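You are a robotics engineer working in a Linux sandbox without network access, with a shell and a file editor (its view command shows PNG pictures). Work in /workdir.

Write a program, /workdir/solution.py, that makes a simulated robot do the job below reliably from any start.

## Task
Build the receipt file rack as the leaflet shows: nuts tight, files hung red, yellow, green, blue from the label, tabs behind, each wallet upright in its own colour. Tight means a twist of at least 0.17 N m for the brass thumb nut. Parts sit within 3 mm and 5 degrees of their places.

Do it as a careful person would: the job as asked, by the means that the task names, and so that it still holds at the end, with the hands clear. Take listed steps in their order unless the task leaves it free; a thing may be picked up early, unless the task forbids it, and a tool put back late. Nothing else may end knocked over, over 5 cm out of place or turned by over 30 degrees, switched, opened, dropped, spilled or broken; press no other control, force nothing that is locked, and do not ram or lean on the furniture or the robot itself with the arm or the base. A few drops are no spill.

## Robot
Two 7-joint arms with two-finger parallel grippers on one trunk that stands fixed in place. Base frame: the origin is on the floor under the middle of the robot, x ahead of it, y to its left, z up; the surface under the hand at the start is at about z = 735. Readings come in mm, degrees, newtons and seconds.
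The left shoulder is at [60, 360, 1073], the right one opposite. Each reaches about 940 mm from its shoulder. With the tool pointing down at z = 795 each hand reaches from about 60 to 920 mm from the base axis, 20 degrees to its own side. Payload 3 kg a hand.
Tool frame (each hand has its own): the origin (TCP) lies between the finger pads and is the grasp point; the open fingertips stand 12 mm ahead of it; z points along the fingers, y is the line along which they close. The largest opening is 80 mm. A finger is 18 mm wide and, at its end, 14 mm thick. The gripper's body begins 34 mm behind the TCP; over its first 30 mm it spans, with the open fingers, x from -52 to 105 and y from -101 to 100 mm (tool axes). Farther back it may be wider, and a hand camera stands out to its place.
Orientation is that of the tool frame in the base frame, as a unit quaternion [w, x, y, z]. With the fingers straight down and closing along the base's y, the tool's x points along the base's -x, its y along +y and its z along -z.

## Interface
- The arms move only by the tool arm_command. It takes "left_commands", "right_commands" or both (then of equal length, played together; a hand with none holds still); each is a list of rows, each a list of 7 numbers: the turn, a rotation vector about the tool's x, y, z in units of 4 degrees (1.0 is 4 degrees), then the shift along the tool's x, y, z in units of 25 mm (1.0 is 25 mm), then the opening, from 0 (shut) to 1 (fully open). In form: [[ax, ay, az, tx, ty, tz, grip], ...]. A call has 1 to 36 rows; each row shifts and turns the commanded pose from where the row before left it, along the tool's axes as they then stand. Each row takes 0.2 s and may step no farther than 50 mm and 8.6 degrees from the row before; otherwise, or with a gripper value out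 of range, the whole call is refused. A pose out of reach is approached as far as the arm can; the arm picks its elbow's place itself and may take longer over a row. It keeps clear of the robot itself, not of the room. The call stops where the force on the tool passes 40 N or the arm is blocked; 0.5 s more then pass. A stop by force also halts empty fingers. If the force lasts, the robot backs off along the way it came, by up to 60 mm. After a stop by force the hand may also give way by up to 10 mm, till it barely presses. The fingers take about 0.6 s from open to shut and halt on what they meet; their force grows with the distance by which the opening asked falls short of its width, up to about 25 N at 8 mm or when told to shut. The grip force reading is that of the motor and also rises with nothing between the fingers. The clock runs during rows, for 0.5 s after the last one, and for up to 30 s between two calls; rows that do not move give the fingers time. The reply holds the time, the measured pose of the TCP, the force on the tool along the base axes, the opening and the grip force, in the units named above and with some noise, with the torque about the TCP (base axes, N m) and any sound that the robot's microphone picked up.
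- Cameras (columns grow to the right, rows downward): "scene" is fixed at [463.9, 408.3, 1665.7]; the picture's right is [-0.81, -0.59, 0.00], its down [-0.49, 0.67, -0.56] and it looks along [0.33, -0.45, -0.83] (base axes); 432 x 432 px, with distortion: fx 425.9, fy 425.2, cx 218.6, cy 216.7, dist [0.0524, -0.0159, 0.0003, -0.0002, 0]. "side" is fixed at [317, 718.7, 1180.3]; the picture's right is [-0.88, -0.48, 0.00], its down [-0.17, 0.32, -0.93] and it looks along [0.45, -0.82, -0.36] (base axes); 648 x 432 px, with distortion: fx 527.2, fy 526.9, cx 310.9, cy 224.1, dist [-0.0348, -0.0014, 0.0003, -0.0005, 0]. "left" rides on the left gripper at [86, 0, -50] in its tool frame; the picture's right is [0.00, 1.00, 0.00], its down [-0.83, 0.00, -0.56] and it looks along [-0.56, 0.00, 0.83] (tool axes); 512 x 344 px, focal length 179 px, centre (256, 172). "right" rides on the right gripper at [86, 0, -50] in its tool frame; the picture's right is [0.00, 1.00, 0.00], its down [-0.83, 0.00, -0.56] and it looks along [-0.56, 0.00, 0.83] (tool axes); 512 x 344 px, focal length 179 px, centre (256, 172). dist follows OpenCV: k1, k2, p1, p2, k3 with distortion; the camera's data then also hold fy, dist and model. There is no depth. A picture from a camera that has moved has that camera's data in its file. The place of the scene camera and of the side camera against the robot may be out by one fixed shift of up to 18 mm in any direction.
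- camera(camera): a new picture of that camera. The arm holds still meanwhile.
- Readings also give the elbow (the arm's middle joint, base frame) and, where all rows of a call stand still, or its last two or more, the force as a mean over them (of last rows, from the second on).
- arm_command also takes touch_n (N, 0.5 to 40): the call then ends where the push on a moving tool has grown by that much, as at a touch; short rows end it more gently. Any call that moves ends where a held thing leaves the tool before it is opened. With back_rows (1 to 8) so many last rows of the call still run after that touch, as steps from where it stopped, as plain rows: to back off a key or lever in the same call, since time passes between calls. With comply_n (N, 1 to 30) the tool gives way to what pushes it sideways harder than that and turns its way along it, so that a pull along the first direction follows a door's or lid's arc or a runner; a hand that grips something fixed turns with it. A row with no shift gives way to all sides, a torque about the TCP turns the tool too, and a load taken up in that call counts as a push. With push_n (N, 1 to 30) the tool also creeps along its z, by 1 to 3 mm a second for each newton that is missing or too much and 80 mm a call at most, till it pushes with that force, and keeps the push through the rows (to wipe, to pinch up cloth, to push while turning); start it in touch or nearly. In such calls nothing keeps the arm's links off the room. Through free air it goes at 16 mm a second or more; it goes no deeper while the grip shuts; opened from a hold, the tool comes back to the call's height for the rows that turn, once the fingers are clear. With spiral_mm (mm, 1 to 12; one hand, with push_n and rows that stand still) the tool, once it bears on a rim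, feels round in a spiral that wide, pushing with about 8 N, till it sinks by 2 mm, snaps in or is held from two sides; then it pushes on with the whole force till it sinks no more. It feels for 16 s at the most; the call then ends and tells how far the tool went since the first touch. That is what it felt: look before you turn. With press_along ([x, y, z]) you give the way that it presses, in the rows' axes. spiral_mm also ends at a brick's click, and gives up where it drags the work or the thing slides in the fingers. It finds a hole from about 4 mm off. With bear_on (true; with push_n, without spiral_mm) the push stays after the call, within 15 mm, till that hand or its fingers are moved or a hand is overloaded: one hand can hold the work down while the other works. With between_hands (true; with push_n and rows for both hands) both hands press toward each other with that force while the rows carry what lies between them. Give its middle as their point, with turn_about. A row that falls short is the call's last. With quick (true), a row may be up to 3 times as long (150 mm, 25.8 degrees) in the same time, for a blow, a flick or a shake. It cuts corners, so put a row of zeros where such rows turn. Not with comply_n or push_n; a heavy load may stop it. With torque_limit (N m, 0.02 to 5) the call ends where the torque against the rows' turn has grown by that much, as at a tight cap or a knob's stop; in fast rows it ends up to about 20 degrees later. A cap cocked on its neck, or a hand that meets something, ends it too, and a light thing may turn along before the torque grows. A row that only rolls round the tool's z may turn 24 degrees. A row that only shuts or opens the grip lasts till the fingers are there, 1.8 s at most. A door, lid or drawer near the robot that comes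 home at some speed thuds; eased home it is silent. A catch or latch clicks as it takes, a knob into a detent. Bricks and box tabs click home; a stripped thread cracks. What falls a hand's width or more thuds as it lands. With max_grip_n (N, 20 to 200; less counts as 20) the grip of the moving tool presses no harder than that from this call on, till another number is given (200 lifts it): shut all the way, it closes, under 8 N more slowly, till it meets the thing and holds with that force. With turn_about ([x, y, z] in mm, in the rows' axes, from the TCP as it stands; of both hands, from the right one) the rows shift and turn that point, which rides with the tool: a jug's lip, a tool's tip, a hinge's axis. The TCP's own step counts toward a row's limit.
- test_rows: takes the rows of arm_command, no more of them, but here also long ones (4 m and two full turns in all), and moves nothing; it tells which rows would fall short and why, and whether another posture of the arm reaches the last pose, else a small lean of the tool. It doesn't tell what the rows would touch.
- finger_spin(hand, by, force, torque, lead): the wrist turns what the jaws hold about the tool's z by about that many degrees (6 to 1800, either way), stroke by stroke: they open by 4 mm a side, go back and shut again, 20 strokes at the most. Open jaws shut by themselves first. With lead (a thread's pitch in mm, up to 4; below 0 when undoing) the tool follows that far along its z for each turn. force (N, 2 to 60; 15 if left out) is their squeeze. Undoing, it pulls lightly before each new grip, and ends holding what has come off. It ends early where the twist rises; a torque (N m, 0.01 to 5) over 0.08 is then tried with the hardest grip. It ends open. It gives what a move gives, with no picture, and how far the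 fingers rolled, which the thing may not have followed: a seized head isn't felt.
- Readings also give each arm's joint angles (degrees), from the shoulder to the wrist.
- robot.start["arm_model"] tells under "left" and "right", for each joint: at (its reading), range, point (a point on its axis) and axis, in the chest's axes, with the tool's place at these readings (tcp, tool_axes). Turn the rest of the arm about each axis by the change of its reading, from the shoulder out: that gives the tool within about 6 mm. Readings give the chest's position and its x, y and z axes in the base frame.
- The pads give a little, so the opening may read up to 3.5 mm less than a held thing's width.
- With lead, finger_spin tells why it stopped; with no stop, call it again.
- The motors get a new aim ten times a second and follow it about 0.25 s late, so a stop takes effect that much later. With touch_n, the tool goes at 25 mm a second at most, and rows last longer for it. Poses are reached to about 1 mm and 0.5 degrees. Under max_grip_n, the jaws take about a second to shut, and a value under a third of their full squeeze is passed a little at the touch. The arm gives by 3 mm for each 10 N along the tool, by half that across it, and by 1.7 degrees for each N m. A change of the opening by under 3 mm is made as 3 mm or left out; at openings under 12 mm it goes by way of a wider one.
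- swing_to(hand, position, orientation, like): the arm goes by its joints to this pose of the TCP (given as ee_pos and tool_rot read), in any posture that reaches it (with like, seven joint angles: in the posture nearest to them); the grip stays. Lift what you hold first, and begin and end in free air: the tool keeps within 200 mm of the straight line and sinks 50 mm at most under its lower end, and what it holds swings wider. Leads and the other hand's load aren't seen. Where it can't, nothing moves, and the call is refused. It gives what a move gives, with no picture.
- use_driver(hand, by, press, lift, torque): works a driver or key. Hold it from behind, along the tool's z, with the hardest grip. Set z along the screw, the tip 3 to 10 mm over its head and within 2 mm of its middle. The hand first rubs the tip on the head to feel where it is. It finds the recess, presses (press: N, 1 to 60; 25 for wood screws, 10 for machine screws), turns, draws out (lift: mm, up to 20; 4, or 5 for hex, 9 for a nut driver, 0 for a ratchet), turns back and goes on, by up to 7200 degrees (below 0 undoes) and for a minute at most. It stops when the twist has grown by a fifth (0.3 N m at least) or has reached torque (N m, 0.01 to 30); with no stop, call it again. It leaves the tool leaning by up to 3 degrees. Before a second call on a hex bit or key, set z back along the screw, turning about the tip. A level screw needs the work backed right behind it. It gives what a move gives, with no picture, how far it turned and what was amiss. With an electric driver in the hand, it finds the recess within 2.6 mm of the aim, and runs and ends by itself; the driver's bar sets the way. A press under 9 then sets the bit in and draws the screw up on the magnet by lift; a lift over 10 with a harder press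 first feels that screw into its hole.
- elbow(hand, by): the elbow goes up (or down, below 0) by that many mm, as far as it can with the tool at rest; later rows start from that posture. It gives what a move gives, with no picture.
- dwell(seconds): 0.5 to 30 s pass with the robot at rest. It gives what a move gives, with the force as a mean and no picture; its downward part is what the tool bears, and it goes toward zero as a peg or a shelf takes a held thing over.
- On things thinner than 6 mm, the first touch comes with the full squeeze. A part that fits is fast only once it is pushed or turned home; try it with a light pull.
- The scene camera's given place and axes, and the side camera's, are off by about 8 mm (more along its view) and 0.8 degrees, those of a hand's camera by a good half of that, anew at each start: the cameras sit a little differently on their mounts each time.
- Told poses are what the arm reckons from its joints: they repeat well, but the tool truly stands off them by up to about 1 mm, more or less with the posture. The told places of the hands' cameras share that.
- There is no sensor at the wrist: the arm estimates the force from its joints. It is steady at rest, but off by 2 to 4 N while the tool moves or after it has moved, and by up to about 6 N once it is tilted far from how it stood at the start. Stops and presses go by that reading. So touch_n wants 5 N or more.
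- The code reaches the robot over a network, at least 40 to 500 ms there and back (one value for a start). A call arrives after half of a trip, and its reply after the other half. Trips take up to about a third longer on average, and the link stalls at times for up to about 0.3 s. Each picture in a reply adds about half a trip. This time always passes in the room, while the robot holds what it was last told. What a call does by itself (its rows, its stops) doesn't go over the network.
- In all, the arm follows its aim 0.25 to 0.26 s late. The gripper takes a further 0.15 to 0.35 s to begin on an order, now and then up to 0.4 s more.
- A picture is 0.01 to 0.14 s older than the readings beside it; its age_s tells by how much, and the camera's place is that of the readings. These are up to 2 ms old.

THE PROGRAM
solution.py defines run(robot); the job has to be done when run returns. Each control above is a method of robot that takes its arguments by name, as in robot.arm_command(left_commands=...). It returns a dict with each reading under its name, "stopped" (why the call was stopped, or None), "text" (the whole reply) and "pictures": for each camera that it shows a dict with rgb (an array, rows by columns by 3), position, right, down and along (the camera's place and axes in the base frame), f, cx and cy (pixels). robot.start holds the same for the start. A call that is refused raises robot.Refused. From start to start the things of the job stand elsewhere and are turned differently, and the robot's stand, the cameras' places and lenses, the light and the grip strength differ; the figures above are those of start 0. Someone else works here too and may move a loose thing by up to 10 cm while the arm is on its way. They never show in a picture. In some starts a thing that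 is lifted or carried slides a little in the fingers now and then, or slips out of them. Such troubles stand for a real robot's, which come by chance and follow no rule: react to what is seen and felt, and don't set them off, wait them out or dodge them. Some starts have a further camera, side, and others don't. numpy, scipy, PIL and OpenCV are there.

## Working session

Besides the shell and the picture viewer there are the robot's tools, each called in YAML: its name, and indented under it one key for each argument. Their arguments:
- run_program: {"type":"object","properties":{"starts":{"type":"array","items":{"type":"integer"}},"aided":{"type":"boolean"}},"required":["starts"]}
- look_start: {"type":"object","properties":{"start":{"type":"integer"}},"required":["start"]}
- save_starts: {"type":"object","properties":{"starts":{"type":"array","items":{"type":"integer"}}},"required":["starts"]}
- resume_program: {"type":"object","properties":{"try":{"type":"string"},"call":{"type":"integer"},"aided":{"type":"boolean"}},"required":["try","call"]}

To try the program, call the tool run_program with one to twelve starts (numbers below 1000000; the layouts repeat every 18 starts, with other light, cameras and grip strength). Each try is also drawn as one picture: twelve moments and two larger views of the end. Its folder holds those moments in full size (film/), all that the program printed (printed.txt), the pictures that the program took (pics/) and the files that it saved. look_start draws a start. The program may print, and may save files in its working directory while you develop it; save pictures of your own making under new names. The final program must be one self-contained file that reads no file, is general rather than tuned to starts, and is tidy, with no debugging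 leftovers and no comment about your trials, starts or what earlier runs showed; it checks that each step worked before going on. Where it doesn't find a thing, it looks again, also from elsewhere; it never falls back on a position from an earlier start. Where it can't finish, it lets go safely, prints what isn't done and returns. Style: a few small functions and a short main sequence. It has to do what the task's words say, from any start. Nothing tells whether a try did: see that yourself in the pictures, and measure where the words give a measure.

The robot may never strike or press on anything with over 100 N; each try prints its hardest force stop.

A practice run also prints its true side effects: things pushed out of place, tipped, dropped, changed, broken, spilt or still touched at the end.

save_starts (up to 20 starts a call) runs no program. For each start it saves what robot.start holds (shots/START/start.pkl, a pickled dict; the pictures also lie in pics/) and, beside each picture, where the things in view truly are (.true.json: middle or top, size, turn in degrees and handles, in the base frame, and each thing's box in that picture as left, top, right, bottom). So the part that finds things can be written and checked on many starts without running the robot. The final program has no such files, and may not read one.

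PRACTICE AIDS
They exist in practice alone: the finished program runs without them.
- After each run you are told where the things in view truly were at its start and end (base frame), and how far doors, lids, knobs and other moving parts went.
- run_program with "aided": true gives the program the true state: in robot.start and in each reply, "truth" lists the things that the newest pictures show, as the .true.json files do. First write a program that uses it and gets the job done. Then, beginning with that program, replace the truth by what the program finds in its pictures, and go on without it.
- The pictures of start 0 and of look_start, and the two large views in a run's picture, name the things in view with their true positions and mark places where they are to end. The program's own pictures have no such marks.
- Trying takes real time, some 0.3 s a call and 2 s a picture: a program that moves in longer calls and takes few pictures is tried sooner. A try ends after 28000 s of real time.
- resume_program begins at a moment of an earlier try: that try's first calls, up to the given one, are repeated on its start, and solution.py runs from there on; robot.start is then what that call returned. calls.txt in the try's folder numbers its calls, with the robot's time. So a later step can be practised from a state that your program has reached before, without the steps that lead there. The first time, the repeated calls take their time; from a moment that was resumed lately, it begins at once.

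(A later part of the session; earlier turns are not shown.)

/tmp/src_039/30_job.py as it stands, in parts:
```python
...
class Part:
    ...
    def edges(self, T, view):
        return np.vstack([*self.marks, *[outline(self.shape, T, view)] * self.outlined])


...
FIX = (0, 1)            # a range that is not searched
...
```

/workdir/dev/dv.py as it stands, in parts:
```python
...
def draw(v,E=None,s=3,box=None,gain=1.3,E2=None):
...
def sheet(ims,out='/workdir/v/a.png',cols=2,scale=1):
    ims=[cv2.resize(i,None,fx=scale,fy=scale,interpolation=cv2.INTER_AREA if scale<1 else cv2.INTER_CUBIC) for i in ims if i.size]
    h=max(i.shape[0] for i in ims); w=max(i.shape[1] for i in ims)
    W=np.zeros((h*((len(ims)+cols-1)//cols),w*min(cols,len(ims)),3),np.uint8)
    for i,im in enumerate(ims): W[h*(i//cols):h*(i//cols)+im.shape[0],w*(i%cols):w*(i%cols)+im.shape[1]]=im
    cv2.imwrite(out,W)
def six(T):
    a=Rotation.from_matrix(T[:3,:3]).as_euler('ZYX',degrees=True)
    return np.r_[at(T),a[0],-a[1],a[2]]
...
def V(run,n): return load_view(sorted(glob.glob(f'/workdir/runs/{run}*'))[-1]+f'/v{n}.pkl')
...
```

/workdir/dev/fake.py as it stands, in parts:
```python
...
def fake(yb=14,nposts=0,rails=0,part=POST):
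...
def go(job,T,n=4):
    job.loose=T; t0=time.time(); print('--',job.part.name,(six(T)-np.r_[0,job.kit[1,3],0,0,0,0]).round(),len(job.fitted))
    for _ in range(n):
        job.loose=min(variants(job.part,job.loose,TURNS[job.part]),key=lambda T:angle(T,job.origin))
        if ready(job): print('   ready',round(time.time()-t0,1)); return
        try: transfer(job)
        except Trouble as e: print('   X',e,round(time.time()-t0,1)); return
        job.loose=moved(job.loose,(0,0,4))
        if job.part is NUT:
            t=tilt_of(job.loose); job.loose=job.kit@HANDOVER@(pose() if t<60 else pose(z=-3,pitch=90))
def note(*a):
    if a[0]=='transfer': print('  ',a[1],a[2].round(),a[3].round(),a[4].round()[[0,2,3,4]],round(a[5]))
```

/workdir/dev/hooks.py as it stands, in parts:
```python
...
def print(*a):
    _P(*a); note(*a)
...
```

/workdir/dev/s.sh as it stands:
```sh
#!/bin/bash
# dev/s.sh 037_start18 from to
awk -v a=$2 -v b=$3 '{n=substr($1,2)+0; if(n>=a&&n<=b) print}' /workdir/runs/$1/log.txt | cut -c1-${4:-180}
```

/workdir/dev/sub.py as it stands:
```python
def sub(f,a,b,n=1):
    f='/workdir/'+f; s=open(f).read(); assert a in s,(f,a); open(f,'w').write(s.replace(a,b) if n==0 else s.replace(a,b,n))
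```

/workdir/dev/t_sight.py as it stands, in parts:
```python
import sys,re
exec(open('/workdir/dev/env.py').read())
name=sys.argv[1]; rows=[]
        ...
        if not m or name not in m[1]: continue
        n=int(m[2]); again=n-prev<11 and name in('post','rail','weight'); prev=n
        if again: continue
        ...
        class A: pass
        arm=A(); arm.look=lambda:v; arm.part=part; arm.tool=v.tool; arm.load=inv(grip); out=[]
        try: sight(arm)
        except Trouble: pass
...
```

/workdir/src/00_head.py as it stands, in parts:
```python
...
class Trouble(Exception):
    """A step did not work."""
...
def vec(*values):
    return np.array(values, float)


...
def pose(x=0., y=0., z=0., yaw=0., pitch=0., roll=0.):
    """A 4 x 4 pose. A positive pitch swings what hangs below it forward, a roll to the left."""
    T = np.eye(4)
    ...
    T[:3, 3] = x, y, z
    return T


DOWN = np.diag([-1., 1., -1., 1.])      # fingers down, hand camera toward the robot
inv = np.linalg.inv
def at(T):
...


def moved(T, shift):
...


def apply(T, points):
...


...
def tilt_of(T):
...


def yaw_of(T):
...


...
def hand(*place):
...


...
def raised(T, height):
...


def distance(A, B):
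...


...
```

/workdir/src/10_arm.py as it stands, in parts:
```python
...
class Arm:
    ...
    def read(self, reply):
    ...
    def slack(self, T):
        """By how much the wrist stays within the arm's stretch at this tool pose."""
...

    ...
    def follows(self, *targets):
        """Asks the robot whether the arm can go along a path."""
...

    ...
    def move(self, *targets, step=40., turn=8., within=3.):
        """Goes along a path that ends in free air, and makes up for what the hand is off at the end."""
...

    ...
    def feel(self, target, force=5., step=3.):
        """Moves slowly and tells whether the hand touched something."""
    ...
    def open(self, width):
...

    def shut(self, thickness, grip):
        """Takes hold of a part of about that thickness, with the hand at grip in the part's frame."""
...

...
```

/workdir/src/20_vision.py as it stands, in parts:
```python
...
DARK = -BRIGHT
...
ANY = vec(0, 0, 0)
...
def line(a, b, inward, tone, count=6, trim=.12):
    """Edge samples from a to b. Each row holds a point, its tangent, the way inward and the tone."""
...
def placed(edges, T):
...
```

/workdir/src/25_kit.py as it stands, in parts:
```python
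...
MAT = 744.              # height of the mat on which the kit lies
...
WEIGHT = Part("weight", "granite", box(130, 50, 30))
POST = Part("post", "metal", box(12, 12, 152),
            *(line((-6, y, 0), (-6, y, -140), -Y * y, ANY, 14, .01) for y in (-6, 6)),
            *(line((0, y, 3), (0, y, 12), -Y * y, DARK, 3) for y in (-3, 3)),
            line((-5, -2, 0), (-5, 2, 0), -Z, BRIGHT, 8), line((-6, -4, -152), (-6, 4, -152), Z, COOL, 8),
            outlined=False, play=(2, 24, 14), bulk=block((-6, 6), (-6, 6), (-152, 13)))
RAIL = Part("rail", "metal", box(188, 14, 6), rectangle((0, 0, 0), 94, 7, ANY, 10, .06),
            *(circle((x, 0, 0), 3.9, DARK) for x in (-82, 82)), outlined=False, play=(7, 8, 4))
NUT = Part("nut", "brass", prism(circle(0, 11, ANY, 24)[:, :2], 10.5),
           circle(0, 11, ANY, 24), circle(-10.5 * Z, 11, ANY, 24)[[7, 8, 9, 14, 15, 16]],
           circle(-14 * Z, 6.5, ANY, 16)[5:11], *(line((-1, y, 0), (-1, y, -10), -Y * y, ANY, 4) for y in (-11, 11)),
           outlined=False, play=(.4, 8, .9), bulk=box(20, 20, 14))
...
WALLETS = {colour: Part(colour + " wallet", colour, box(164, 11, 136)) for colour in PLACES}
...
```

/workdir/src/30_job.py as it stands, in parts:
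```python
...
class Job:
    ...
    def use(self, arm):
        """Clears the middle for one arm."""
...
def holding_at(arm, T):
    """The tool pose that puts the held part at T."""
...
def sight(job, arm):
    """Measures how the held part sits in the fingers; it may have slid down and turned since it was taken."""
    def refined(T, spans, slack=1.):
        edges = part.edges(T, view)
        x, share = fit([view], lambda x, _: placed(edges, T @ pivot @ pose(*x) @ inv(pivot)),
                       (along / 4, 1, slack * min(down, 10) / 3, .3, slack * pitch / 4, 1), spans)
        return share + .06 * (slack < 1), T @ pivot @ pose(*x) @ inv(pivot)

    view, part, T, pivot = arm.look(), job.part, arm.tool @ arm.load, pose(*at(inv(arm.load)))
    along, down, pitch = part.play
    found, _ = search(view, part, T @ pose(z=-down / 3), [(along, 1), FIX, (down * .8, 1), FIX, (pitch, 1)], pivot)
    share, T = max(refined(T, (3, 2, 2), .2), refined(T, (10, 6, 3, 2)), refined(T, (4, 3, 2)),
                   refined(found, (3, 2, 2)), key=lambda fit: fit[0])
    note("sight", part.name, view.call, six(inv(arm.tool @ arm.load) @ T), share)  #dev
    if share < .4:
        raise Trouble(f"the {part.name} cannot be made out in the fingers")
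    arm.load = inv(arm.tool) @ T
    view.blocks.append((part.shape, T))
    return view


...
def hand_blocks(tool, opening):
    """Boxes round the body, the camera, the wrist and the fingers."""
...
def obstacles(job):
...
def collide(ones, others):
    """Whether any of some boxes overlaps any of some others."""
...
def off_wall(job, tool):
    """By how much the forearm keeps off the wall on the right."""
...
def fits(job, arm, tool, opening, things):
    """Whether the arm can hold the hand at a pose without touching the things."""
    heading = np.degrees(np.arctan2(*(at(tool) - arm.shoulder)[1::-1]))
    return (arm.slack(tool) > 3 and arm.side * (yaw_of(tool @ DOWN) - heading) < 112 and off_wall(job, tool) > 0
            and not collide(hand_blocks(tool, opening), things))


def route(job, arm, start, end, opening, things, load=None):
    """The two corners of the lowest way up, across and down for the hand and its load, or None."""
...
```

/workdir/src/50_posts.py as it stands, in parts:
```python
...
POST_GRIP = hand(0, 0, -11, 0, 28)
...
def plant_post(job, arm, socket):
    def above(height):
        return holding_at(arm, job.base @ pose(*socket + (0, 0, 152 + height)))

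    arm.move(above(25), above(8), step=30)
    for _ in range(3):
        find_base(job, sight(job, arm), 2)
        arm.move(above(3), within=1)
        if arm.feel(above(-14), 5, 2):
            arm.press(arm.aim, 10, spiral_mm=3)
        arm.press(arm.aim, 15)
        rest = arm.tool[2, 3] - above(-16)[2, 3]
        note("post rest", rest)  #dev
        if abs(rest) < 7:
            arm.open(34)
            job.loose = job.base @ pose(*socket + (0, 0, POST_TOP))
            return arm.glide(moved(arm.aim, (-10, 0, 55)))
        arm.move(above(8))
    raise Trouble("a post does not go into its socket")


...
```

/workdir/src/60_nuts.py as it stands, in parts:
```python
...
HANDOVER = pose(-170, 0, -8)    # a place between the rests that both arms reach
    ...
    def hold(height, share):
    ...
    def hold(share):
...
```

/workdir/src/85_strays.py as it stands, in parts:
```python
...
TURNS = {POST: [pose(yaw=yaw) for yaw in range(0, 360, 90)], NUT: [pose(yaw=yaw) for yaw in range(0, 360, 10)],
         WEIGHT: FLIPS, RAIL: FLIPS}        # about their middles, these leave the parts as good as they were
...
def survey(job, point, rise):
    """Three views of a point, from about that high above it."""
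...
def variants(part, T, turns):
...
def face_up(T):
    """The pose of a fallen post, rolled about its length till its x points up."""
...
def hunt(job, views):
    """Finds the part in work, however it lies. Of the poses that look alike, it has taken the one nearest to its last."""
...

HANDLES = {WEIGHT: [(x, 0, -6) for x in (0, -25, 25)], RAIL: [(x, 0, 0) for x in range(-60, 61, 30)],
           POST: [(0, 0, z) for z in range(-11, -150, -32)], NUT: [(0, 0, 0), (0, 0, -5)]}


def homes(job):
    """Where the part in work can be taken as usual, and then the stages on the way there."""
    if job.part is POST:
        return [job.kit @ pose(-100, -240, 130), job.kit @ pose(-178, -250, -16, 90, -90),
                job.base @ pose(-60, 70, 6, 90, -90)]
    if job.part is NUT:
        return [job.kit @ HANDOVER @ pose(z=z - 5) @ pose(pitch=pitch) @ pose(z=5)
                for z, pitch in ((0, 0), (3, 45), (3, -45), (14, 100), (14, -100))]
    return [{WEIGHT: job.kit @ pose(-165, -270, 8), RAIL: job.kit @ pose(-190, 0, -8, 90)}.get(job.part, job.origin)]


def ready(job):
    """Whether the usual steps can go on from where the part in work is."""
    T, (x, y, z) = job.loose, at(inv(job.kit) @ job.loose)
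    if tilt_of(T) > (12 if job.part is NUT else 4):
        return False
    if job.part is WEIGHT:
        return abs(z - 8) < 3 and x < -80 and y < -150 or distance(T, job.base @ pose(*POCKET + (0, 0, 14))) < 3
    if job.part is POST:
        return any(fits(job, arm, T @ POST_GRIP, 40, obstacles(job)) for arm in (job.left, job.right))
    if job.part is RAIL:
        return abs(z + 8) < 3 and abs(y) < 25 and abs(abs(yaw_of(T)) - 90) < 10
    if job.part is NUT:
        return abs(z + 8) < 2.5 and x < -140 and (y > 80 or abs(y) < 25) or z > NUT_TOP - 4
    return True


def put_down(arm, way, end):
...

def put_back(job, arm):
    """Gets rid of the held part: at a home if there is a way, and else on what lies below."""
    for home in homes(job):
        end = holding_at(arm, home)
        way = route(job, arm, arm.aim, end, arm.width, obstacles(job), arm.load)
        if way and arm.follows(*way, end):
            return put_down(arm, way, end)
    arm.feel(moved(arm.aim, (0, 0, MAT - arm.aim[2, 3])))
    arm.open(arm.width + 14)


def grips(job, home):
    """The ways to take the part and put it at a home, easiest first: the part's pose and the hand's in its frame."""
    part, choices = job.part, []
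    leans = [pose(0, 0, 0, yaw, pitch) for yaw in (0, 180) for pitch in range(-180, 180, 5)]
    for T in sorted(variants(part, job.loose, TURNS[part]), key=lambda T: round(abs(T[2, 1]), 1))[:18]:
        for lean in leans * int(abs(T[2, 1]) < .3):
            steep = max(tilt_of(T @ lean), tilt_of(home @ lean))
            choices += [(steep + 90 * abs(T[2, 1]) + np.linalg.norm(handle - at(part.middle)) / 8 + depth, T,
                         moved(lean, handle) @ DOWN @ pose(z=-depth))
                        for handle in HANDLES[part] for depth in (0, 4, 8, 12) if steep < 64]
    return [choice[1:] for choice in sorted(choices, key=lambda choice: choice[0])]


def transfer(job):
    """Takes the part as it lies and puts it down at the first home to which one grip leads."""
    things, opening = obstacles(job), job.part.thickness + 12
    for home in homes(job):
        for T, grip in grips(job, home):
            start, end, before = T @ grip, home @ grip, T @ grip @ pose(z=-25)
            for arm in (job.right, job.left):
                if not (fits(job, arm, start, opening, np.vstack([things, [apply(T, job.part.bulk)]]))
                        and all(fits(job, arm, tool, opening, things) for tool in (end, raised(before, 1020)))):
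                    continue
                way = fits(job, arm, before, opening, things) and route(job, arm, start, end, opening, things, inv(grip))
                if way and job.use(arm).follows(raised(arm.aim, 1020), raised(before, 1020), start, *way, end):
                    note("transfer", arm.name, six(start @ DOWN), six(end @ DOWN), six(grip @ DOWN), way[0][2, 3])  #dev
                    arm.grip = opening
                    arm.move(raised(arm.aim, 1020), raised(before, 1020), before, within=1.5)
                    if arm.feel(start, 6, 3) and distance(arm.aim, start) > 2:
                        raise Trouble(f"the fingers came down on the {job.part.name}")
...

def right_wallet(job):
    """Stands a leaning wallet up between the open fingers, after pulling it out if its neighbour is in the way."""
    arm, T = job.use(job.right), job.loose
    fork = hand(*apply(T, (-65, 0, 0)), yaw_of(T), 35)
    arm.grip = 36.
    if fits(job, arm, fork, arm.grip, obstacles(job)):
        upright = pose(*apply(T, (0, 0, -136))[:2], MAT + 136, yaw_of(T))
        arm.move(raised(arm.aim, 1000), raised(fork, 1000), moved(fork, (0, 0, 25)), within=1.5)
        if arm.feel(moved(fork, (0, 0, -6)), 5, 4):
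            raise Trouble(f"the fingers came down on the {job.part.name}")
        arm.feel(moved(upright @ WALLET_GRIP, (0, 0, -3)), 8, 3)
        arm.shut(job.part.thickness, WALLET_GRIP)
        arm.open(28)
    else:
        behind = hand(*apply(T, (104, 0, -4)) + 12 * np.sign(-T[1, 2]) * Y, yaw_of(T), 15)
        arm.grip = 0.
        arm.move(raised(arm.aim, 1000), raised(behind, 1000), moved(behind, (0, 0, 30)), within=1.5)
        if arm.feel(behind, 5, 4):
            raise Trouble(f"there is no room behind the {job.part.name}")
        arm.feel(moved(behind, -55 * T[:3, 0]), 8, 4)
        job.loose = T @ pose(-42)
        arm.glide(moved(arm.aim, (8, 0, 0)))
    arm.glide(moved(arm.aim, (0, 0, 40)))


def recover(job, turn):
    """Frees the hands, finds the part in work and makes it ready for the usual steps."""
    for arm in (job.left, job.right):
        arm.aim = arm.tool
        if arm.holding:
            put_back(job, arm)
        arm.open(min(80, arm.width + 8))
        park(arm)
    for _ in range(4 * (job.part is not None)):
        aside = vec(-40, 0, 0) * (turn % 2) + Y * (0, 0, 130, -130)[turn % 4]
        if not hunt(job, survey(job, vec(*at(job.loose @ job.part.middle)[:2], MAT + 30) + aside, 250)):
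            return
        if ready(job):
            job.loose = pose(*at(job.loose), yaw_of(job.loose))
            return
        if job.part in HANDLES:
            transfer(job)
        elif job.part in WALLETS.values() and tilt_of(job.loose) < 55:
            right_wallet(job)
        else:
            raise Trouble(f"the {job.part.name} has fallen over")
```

View /workdir/v/a.png

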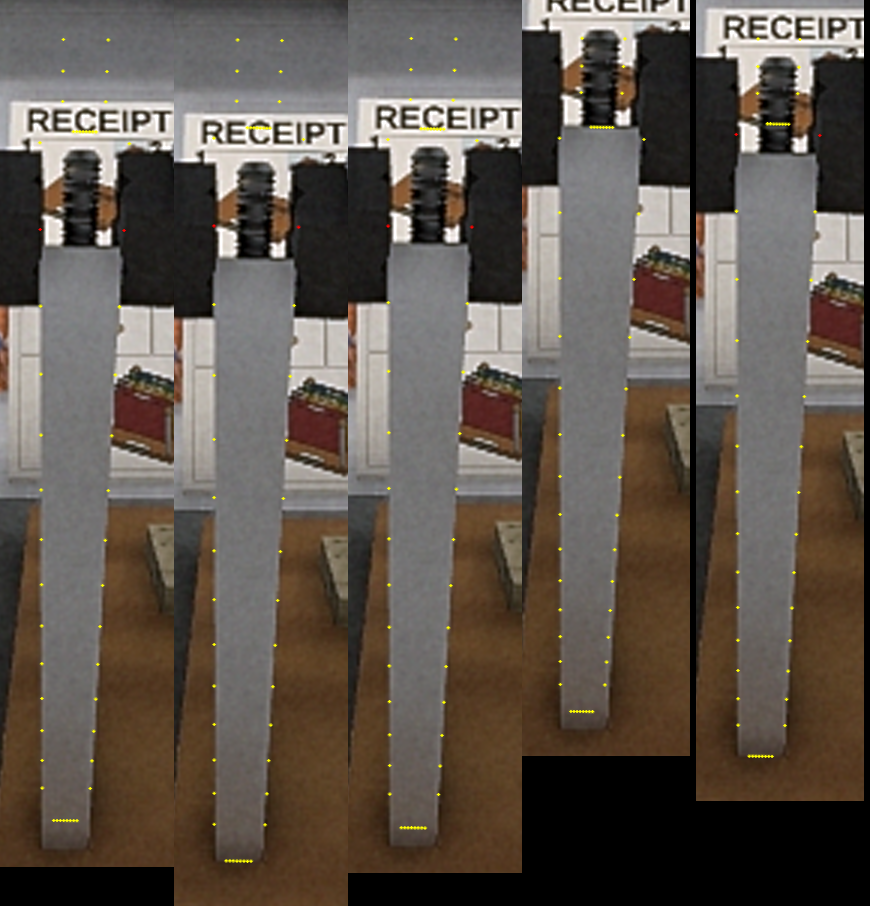

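```bash
cd /workdir && python3 - <<'EOF'
import sys,re; sys.path.insert(0,'dev')
from sub import sub
sub('src/25_kit.py','''            *(line((-6, y, 0), (-6, y, -140), -Y * y, ANY, 14, .01) for y in (-6, 6)),
            *(line((0, y, 3), (0, y, 12), -Y * y, DARK, 3) for y in (-3, 3)),''','''            *(line((-6, y, 0), (-6, y, -140), -Y * y, ANY, 12, .01) for y in (-6, 6)),
            *(line((0, y, 3), (0, y, 12), -Y * y, DARK, 8) for y in (-3, 3)),''')
sub('src/50_posts.py','''    arm.move(above(25), above(8), step=30)
''','''    arm.move(above(25), step=30)
''')
sub('src/50_posts.py','''        arm.move(above(8))
    raise''','''        arm.move(above(25))
    raise''')
sub('src/30_job.py','''    return (arm.slack(tool) > 3 and arm.side * (yaw_of(tool @ DOWN) - heading) < 112 and off_wall(job, tool) > 0
            and not collide(hand_blocks(tool, opening), things))''','''    return (arm.slack(tool) > 3 and -150 < arm.side * (yaw_of(tool @ DOWN) - heading) < 112 and tool[0, 2] < .6
            and arm.side * tool[1, 3] > -180 and off_wall(job, tool) > 0
            and not collide(hand_blocks(tool, opening), things))''')
s=open('src/85_strays.py').read()
a=s.index('HANDLES = {'); b=s.index('def ready(job)')
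s=s[:a]+'''HANDLES = {WEIGHT: [(x, 0, -6) for x in (0, -25, 25)], RAIL: [(x, 0, 0) for x in range(-60, 61, 30)],
           POST: [(0, 0, z) for z in range(-12, -150, -32)], NUT: [(0, 0, 0), (0, 0, -5)]}
BENCH = pose(-188, -270, -16)       # a free place on the mat for a fallen post


def homes(job):
    """Where the part in work can be taken on from, and then the stages on the way there."""
    if job.part is POST:
        return [place @ pose(0, 0, 0, yaw, 90) @ pose(z=76)
                for place in (job.kit @ BENCH, job.base @ pose(-55, 0, 6)) for yaw in (90, -90)]
    if job.part is NUT:
        return [job.kit @ HANDOVER @ pose(z=z - 5) @ pose(pitch=pitch) @ pose(z=5)
                for z, pitch in ((0, 0), (3, 30), (3, -30), (4, 105), (4, -105))]
    return [{WEIGHT: job.kit @ pose(-165, -270, 8), RAIL: job.kit @ pose(-190, 0, -8, 90)}.get(job.part, job.origin)]


'''+s[b:]
a=s.index('def put_back('); b=s.index('def right_wallet(')
s=s[:a]+'''def put_back(job, arm):
    """Gets rid of the held part: at a home if there is a way, and else on what lies below."""
    for home in [job.kit @ BENCH @ pose(z=146)] if job.part is POST else homes(job):
        end = holding_at(arm, home)
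        way = route(job, arm, arm.aim, end, arm.width, obstacles(job), arm.load)
        if way and arm.follows(*way, end):
            return put_down(arm, way, end)
    try:
        arm.feel(moved(arm.aim, (0, 0, MAT - arm.aim[2, 3])))
    finally:
        arm.open(arm.width + 14)


def grips(job, home):
    """The ways to take the part and put it at a home, easiest first: the part's pose and the hand's in its frame."""
    part, choices = job.part, []
    leans = [pose(0, 0, 0, yaw, pitch) for yaw in (0, 180) for pitch in range(-180, 180, 5)]
    for T in sorted(variants(part, job.loose, TURNS[part]), key=lambda T: round(abs(T[2, 1]), 1))[:18]:
        for lean in leans * int(abs(T[2, 1]) < .3):
            ends = T @ lean, home @ lean
            if all(tilt_of(end) < 46 and end[0, 2] > -.52 for end in ends):
                cost = max(map(tilt_of, ends)) + sum(abs(yaw_of(end)) for end in ends) / 20 + 90 * abs(T[2, 1])
                choices += [(cost + np.linalg.norm(handle - at(part.middle)) / 8 + depth, T,
                             moved(lean, handle) @ DOWN @ pose(z=-depth))
                            for handle in HANDLES[part] for depth in (0, 4, 8, 12)]
    return [choice[1:] for choice in sorted(choices, key=lambda choice: choice[0])]


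def pinch(job, arm, T, grip):
    """Comes along the fingers to a part that lies anyhow, and takes hold."""
    before, arm.grip = T @ grip @ pose(z=-25), job.part.thickness + 12
    arm.move(raised(arm.aim, 1020), raised(before, 1020), before, within=1.5)
    if arm.feel(T @ grip, 6, 3) and distance(arm.aim, T @ grip) > 3:
        raise Trouble(f"the fingers came down on the {job.part.name}")
    arm.shut(job.part.thickness, inv(T) @ arm.aim)


def transfer(job):
    """Takes the part as it lies and puts it down at the first home to which one grip leads."""
    things, opening = obstacles(job), job.part.thickness + 12
    for home in homes(job):
        for T, grip in grips(job, home) * int(distance(home @ job.part.middle, job.loose @ job.part.middle) > 30
                                              or job.part is not POST):
            start, end, before = T @ grip, home @ grip, T @ grip @ pose(z=-25)
            for arm in (job.right, job.left):
                if not (fits(job, arm, start, opening, np.vstack([things, [apply(T, job.part.bulk)]]))
                        and all(fits(job, arm, tool, opening, things) for tool in (end, before, raised(before, 1020)))):
                    continue
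                way = route(job, arm, start, end, opening, things, inv(grip))
                if way and job.use(arm).follows(raised(arm.aim, 1020), raised(before, 1020), start, *way, end):
                    note("transfer", arm.name, six(start @ DOWN), six(end @ DOWN), at(grip), way[0][2, 3])  #dev
                    pinch(job, arm, T, grip)
                    return put_down(arm, way, holding_at(arm, home))
    raise Trouble(f"the {job.part.name} lies where the hands cannot take it")


def on_bench(job):
    """Whether the post lies across the mat, with room for the hand at its top."""
    x, y, z = at(inv(job.kit @ BENCH) @ job.loose @ POST.middle)
    return -24 < x < 9 and abs(y) < 70 and abs(z) < 4 and abs(job.loose[1, 2]) > .99


def erect_post(job):
    """Takes the lying post near its top with the hand leaning one way, and stands it up by leaning the other way."""
    arm = job.use(job.right)
    pinch(job, arm, face_up(job.loose) @ pose(yaw=180), hand(0, 0, -22, 0, 60) @ pose(z=-11.5))
    end = holding_at(arm, job.kit @ BENCH @ pose(0, 30, 146, -90))
    put_down(arm, (raised(arm.aim, MAT + 165), raised(end, MAT + 165)), end)


'''+s[b:]
a=s.index('    for _ in range(4 * (job.part')
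s=s[:a]+'''    aside = vec(-40, 0, 0) * (turn % 2) + Y * (0, 0, 130, -130)[turn % 4]
    for _ in range(5 * (job.part is not None)):
        found = hunt(job, survey(job, vec(*at(job.loose @ job.part.middle)[:2], MAT + 30) + aside, 250))
        if ready(job):
            job.loose = pose(*at(job.loose), yaw_of(job.loose))
            return
        if not found:
            raise Trouble(f"the {job.part.name} is nowhere in sight")
        if job.part is POST and on_bench(job):
            erect_post(job)
        elif job.part in HANDLES:
            transfer(job)
        elif job.part in WALLETS.values() and tilt_of(job.loose) < 55:
            right_wallet(job)
        else:
            raise Trouble(f"the {job.part.name} has fallen over")
        aside = 0
    if job.part is not None:
        raise Trouble(f"the {job.part.name} cannot be put to rights")


'''
open('src/85_strays.py','w').write(s)
sub('dev/t_sight.py','''        arm=A(); arm.look=lambda:v; arm.part=part;''','''        arm=A(); arm.look=lambda:v; arm.part=part; v.blocks=[];''')
sub('dev/t_sight.py','try: sight(arm)','try: sight(arm,arm)')
sub('dev/t_sight.py','n-prev<11','n-prev<13')
sub('dev/fake.py',"        try: transfer(job)","        try: erect_post(job) if job.part is POST and on_bench(job) else transfer(job)")
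sub('dev/fake.py',"job.loose=moved(job.loose,(0,0,4))","job.loose=moved(job.loose,(0,0,4)); print('     ->',six(job.loose).round())")
sub('dev/fake.py',"a[4].round()[[0,2,3,4]]","a[4].round()")
EOF
python3 dev/t_sight.py post 036 037 039 040 041 2>&1 | tail -32 | cut -c1-170
python3 - <<'EOF'
exec(open('/workdir/dev/fake.py').read())
for yb,n,c,yaw in ((14,0,(714,-85,772),90),(14,1,(767,-76,772),-90),(64,2,(612,-148,750),0),(-86,2,(688,-156,750),180),(14,1,(700,40,772),100),(64,1,(760,150,750),10),(14,3,(860,-120,772),60)):
    go(fake(yb,n),pose(c[0],c[1]+yb,c[2],yaw,90)@pose(z=76))
EOF
```

```text
/036_start0 161 post new [ 3.7  0.3  1.9 -0.  -1.5  0.1] 0.85 old [-1.1  0.3  1.3 -0.   0.5  0.1] 0.91 z true 1.2
/036_start0 181 post new [ 0.   0.3  2.7 -0.   0.1 -0.1] 0.81 old [-0.4  0.4  2.5 -0.   0.3 -0.1] 0.91 z true -12.6
/036_start1 93 post new [ 3.1 -0.3  0.8 -0.  -0.6  0.1] 0.83 old [-0.6 -0.   1.3 -0.   0.7 -0. ] 0.95 z true 0.3
/036_start1 172 post new [-1.1 -0.5 10.1  0.  -1.8  0.3] 0.9 old [-0.8 -0.5  0.4  0.   0.4  0.2] 0.95 z true 0.1
/036_start2 102 post new [ 0.  -0.2  0.3  0.   0.5 -0.1] 0.87 old [-2.  -0.6  0.6  0.   1.2  0.1] 1.02 z true 0.8
/036_start4 103 post new [-0.   0.   0.5 -0.  -0.1  0.3] 0.84 old [-4.   0.6 -0.3 -0.   1.6 -0. ] 0.93 z true 0.4
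/036_start8 93 post new [ 3.6 -0.3  0.3  0.  -0.6 -0. ] 0.81 old [-1.  -0.6  0.6  0.   1.1  0.2] 1.0 z true 0.7
/036_start8 132 post new [-0.  -0.1  0.6  0.   0.6 -0.2] 0.86 old [-1.8 -0.5  0.8  0.   1.3  0. ] 0.95 z true 0.8
/036_start8 172 post new [ 0.  -0.7  2.9 -0.  -0.2  0.3] 0.85 old [-0.8 -0.5  2.8  0.   0.1  0.1] 0.98 z true 2.7
037_start18 130 post new [-0.3 -0.2  2.  -0.   1.3  0.2] 0.8 old [ 0.   0.   3.8 -0.   0.6  0.1] 1.0 z true 1.6
037_start22 180 post new [ -0.2  -0.9 -20.2   0.    7.9  -1.4] 0.79 old [10.8 -1.4  3.5  0.  -2.7 -0.6] 0.64 z true -3.2
037_start23 111 post new [ 0.1  0.6 -0.1 -0.  -0.4 -0.1] 0.89 old [-1.7  0.9 -0.3 -0.   0.3 -0.2] 0.93 z true -0.5
037_start25 157 post new [ 1.2  0.1 -0.5 -0.  -0.3 -0.1] 0.96 old [-1.   0.  -0.4  0.   0.6 -0.1] 0.93 z true -0.3
037_start26 93 post new [ 0.  -0.2  0.6  0.   0.7 -0. ] 0.76 old [ 0.2 -0.2  5.6  0.  -0.6 -0. ] 1.0 z true 1.4
037_start27 143 post new [ 0.1  0.4  2.   0.  -0.5  0. ] 0.83 old [-2.   0.4  1.6 -0.   0.4  0.1] 0.98 z true 1.4
037_start27 162 post new [-0.1  0.1  0.6 -0.  -0.1  0.4] 0.89 old [-1.8  0.4  0.5 -0.   0.5  0.2] 0.98 z true 0.5
037_start28 172 post new [ 2.6 -0.2  0.3  0.  -0.6  0.1] 0.81 old [-0.5 -0.3  0.1  0.   0.7  0.2] 0.95 z true 0.4
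037_start28 191 post new [ 1.2 -0.  10.8 -0.  -0.8 -0.1] 0.46 old [ 9.9 -0.2 -2.2 -0.  -6.2 -0.2] 0.28 z true nan
/040_start4 202 post new [ 3.8  0.3 -5.9 -0.  -1.3 -0.3] 0.81 old [-1.5  0.7 -6.2  0.   0.8 -0.5] 0.9 z true -6.1
/040_start4 280 post new [ 2.1  0.7 -3.5  0.   0.4 -0. ] 0.81 old [-1.9  0.9 -3.8  0.   2.  -0.1] 0.83 z true -2.6
/040_start5 230 post new [ 0.7 -1.1 -0.2  0.  -4.1  0.1] 0.83 old [ 0.7 -1.1 -0.2  0.  -4.1  0.1] 0.92 z true -0.8
/040_start5 250 post new [ 0.3 -1.1  2.6  0.  -1.6  0.1] 0.83 old [ 0.3 -1.1  2.6  0.  -1.6  0.1] 0.88 z true 2.1
/041_start0 133 post new [  3.3   0.1 -17.2   0.    0.5  -0.1] 0.78 old [ 0.6  0.7  2.2  0.  -2.6 -0.4] 0.81 z true -14.8
/041_start0 198 post new [ 3.5 -0.  -5.6 -0.  -0.2  0.6] 0.87 old [ 0.1  0.  -1.9  0.   0.2  0.5] 0.9 z true -5.9
041_start17 318 post new [-0.1  1.1  0.3  0.  -0.2 -0.2] 0.87 old [ 3.7  0.7 -1.2 -0.  -1.3  0. ] 0.98 z true -1.0
041_start17 736 post new [-2.   0.6 -8.4 -0.   2.7  0.1] 0.76 old [ 1.3  1.4 -8.5  0.   1.4 -0.4] 0.93 z true -8.4
041_start17 758 post new [  4.3   1.1 -14.2  -0.   -4.7  -0.3] 0.85 old [  4.3   1.2 -14.2  -0.   -4.7  -0.4] 0.87 z true -31.4
/041_start3 388 post new [-0.2  0.1  1.2  0.  -1.2  0.1] 0.87 old [-2.6  0.2  1.1  0.  -0.3  0.1] 0.98 z true 0.7
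/041_start3 551 post new [ 1.8 -0.2 -6.3 -0.   0.8  0.2] 0.81 old [ 2.3 -0.  -6.3 -0.   0.7  0.1] 0.89 z true -6.6
/041_start4 177 post new [ 3.1 -0.  -6.3 -0.  -0.2  0.4] 0.85 old [ 0.8  0.3 -6.4 -0.   0.7  0.2] 0.85 z true -6.3
/041_start8 169 post new [ -1.    0.3 -17.1   0.   -0.2  -1.2] 0.86 old [ -1.1  -0.1 -17.1   0.   -0.2  -1. ] 0.9 z true -15.8
101 median [-0.01 -0.02  0.34  0.01  0.11  0.    0.86  0.14  0.03] mad [0.07 0.46 0.62 0.04 0.46 0.23 0.06 0.36 0.43]
-- post [ 714. -161.  772.   90.   90.    0.] 1
   right [714. -71. 780.  90.  -0.   0.] [ 612. -256.  758.   90.   -0.    0.] [  8.   0. -76.] 883
     -> [ 612. -332.  750.   90.   90.    0.]
     -> [ 612. -226.  896.  -90.    0.    0.]
   ready 0.2
-- post [767.   0. 772. -90.  90.   0.] 2
   right [767. -62. 780.  90.  -0.  -0.] [ 612. -256.  758.  -90.   -0.    0.] [  8.  -0. -76.] 908
     -> [ 612. -332.  750.   90.   90.    0.]
     -> [ 612. -226.  896.  -90.   -0.   -0.]
   ready 0.2
-- post [ 536. -148.  750.    0.   90.    0.] 3
   right [612. -84. 758.   0.  -0.   0.] [ 612. -206.  758.   90.   -0.    0.] [  8.   0. -76.] 780
     -> [ 612. -282.  750.   90.   90.    0.]
     -> [ 612. -176.  896.  -90.    0.    0.]
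   ready 0.1
-- post [ 764. -156.  750.  180.   90.    0.] 3
   right [ 688. -242.  762.   -0.   -0.   -0.] [ 612. -356.  762.  -90.   -0.    0.] [ 12.  -0. -76.] 912
     -> [ 612. -432.  750.   90.   90.    0.]
     -> [ 612. -326.  896.  -90.    0.    0.]
   ready 0.1
-- post [713. -35. 772. 100.  90.   0.] 2
   right [700.  54. 780. 100.  -0.   0.] [ 612. -256.  758.   90.   -0.    0.] [  8.   0. -76.] 858
     -> [ 612. -332.  750.   90.   90.    0.]
     -> [ 612. -226.  896.  -90.    0.    0.]
   ready 0.2
-- post [685. 137. 750.  10.  90.   0.] 2
   X the post lies where the hands cannot take it 0.7
-- post [ 822. -186.  772.   60.   90.    0.] 4
   X the post lies where the hands cannot take it 0.5
```

```bash
cd /workdir && python3 - <<'EOF'
import sys,re; sys.path.insert(0,'dev')
from sub import sub
sub('src/30_job.py','T @ pose(z=-down / 3), [(along, 1), FIX, (down * .8, 1), FIX, (pitch, 1)]','T @ pose(z=-.45 * down), [(along, 1), FIX, (.63 * down, 1), FIX, (pitch, 1)]')
EOF
python3 dev/t_sight.py post 036_start1 037_start2[28] 041_start17 2>&1 | tail -32 | cut -c1-170; dev/s.sh 041_start17 745 775 200 | grep -v "\] base" | sed 's/  */ /g' | cut -c1-150
python3 - <<'EOF'
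exec(open('/workdir/dev/env.py').read())
ims=[]
for r,n,x in (('036_start1',172,[-1.1,-0.5,10.1,0,-1.8,.3]),('037_start22',180,[-0.2,-0.9,-20.2,0,7.9,-1.4]),('041_start17',758,[4.3,1.1,-14.2,0,-4.7,-.3]),('037_start28',191,[1.2,0,10.8,0,-.8,0])):
    v=V(r,n); U=v.tool@inv(POST_GRIP)@pose(*x)
    ims.append(draw(v,placed(POST.edges(U,v),U),s=3,box=40))
sheet(ims,cols=5)
EOF
```

```text
037_start22 180 post new [  1.2  -0.9 -20.3   0.    7.5  -1.4] 0.79 old [10.8 -1.4  3.5  0.  -2.7 -0.6] 0.64 z true -3.2
037_start28 191 post new [ -1.7   0.3 -11.9   0.    6.3  -1.1] 0.44 old [ 9.9 -0.2 -2.2 -0.  -6.2 -0.2] 0.28 z true nan
041_start17 318 post new [ 3.7  0.8 -1.2  0.  -1.3 -0.1] 0.92 old [ 3.7  0.7 -1.2 -0.  -1.3  0. ] 0.98 z true -1.0
041_start17 736 post new [-1.8  0.6 -8.4 -0.   2.6  0.1] 0.76 old [ 1.3  1.4 -8.5  0.   1.4 -0.4] 0.93 z true -8.4
041_start17 758 post new [  4.3   1.1 -14.2  -0.   -4.7  -0.3] 0.85 old [  4.3   1.2 -14.2  -0.   -4.7  -0.4] 0.87 z true -31.4
20 median [-0.02 -0.03  0.3   0.01  0.2  -0.05  0.84  0.09  0.11] mad [0.05 0.72 0.59 0.03 0.35 0.34 0.07 0.23 0.58]
[748] post 748 [ 3.42 -0.21 0.68 0.15] 0.67
[750] INJECT post 2 4
[758] sight post 758 [ 4.31 1.2 -14.17 -0.01 -4.68 -0.37] 0.87
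[760] r 9 touch_n=5 at [ 848.9 -143.35 923.53] err [-0.61 -0.28 16.74] [ 0.3 -0.1 0.1] f [-0.6 -0.3 1.9] t [-0.13 -0.14 0.15] w 11.3 row 4 (right hand
[761] r 4 push_n=10 spiral_mm=3 at [ 848.7 -146.55 922.43] err [-0.83 -3.48 -1.1 ] [ 0.6 -0.2 -0.7] f [1.7 0. 5.9] t [ 0.02 -0.15 0.14] w 11.3 
[761] TEXT the right tool went since the first touch: [0.7, -3.0, -1.0]
[762] r 4 push_n=15 at [ 848.7 -146.15 922.43] err [-0.83 -3.08 0. ] [ 0.3 -0. -0.1] f [ 0. 0.1 13.8] t [-0.03 0.07 0.14] w 11.3 
[762] post rest 17.66
[766] sight post 766 [ 1.14 -0.28 0.07 0. -1.73 0.77] 0.85
[769] r 9 touch_n=5 at [ 848.4 -142.35 922.73] err [-0.36 0.11 16.2 ] [-0.2 -0.3 -0.2] f [-0.4 0.3 -0.1] t [-0.03 -0.09 0.17] w 11.3 row 4 (right hand
[770] r 4 push_n=10 spiral_mm=3 at [ 849. -145.85 922.73] err [ 0.24 -3.31 0. ] [ 0.5 -0.6 -1.3] f [1. 0.6 5.9] t [ 0.26 -0.21 0.12] w 11.3 
[770] TEXT the right tool went since the first touch: [0.3, -2.9, 0.1]
[771] r 4 push_n=15 at [ 848.7 -145.75 922.63] err [-0.06 -3.21 -0.1 ] [ 0.4 -0.9 -0.2] f [-0.9 0.4 14. ] t [0.15 0.23 0.3 ] w 11.3 
[771] post rest 18.09
[775] sight post 775 [-0.1 -0.31 -1.87 0. -1.42 0.29] 0.85
```

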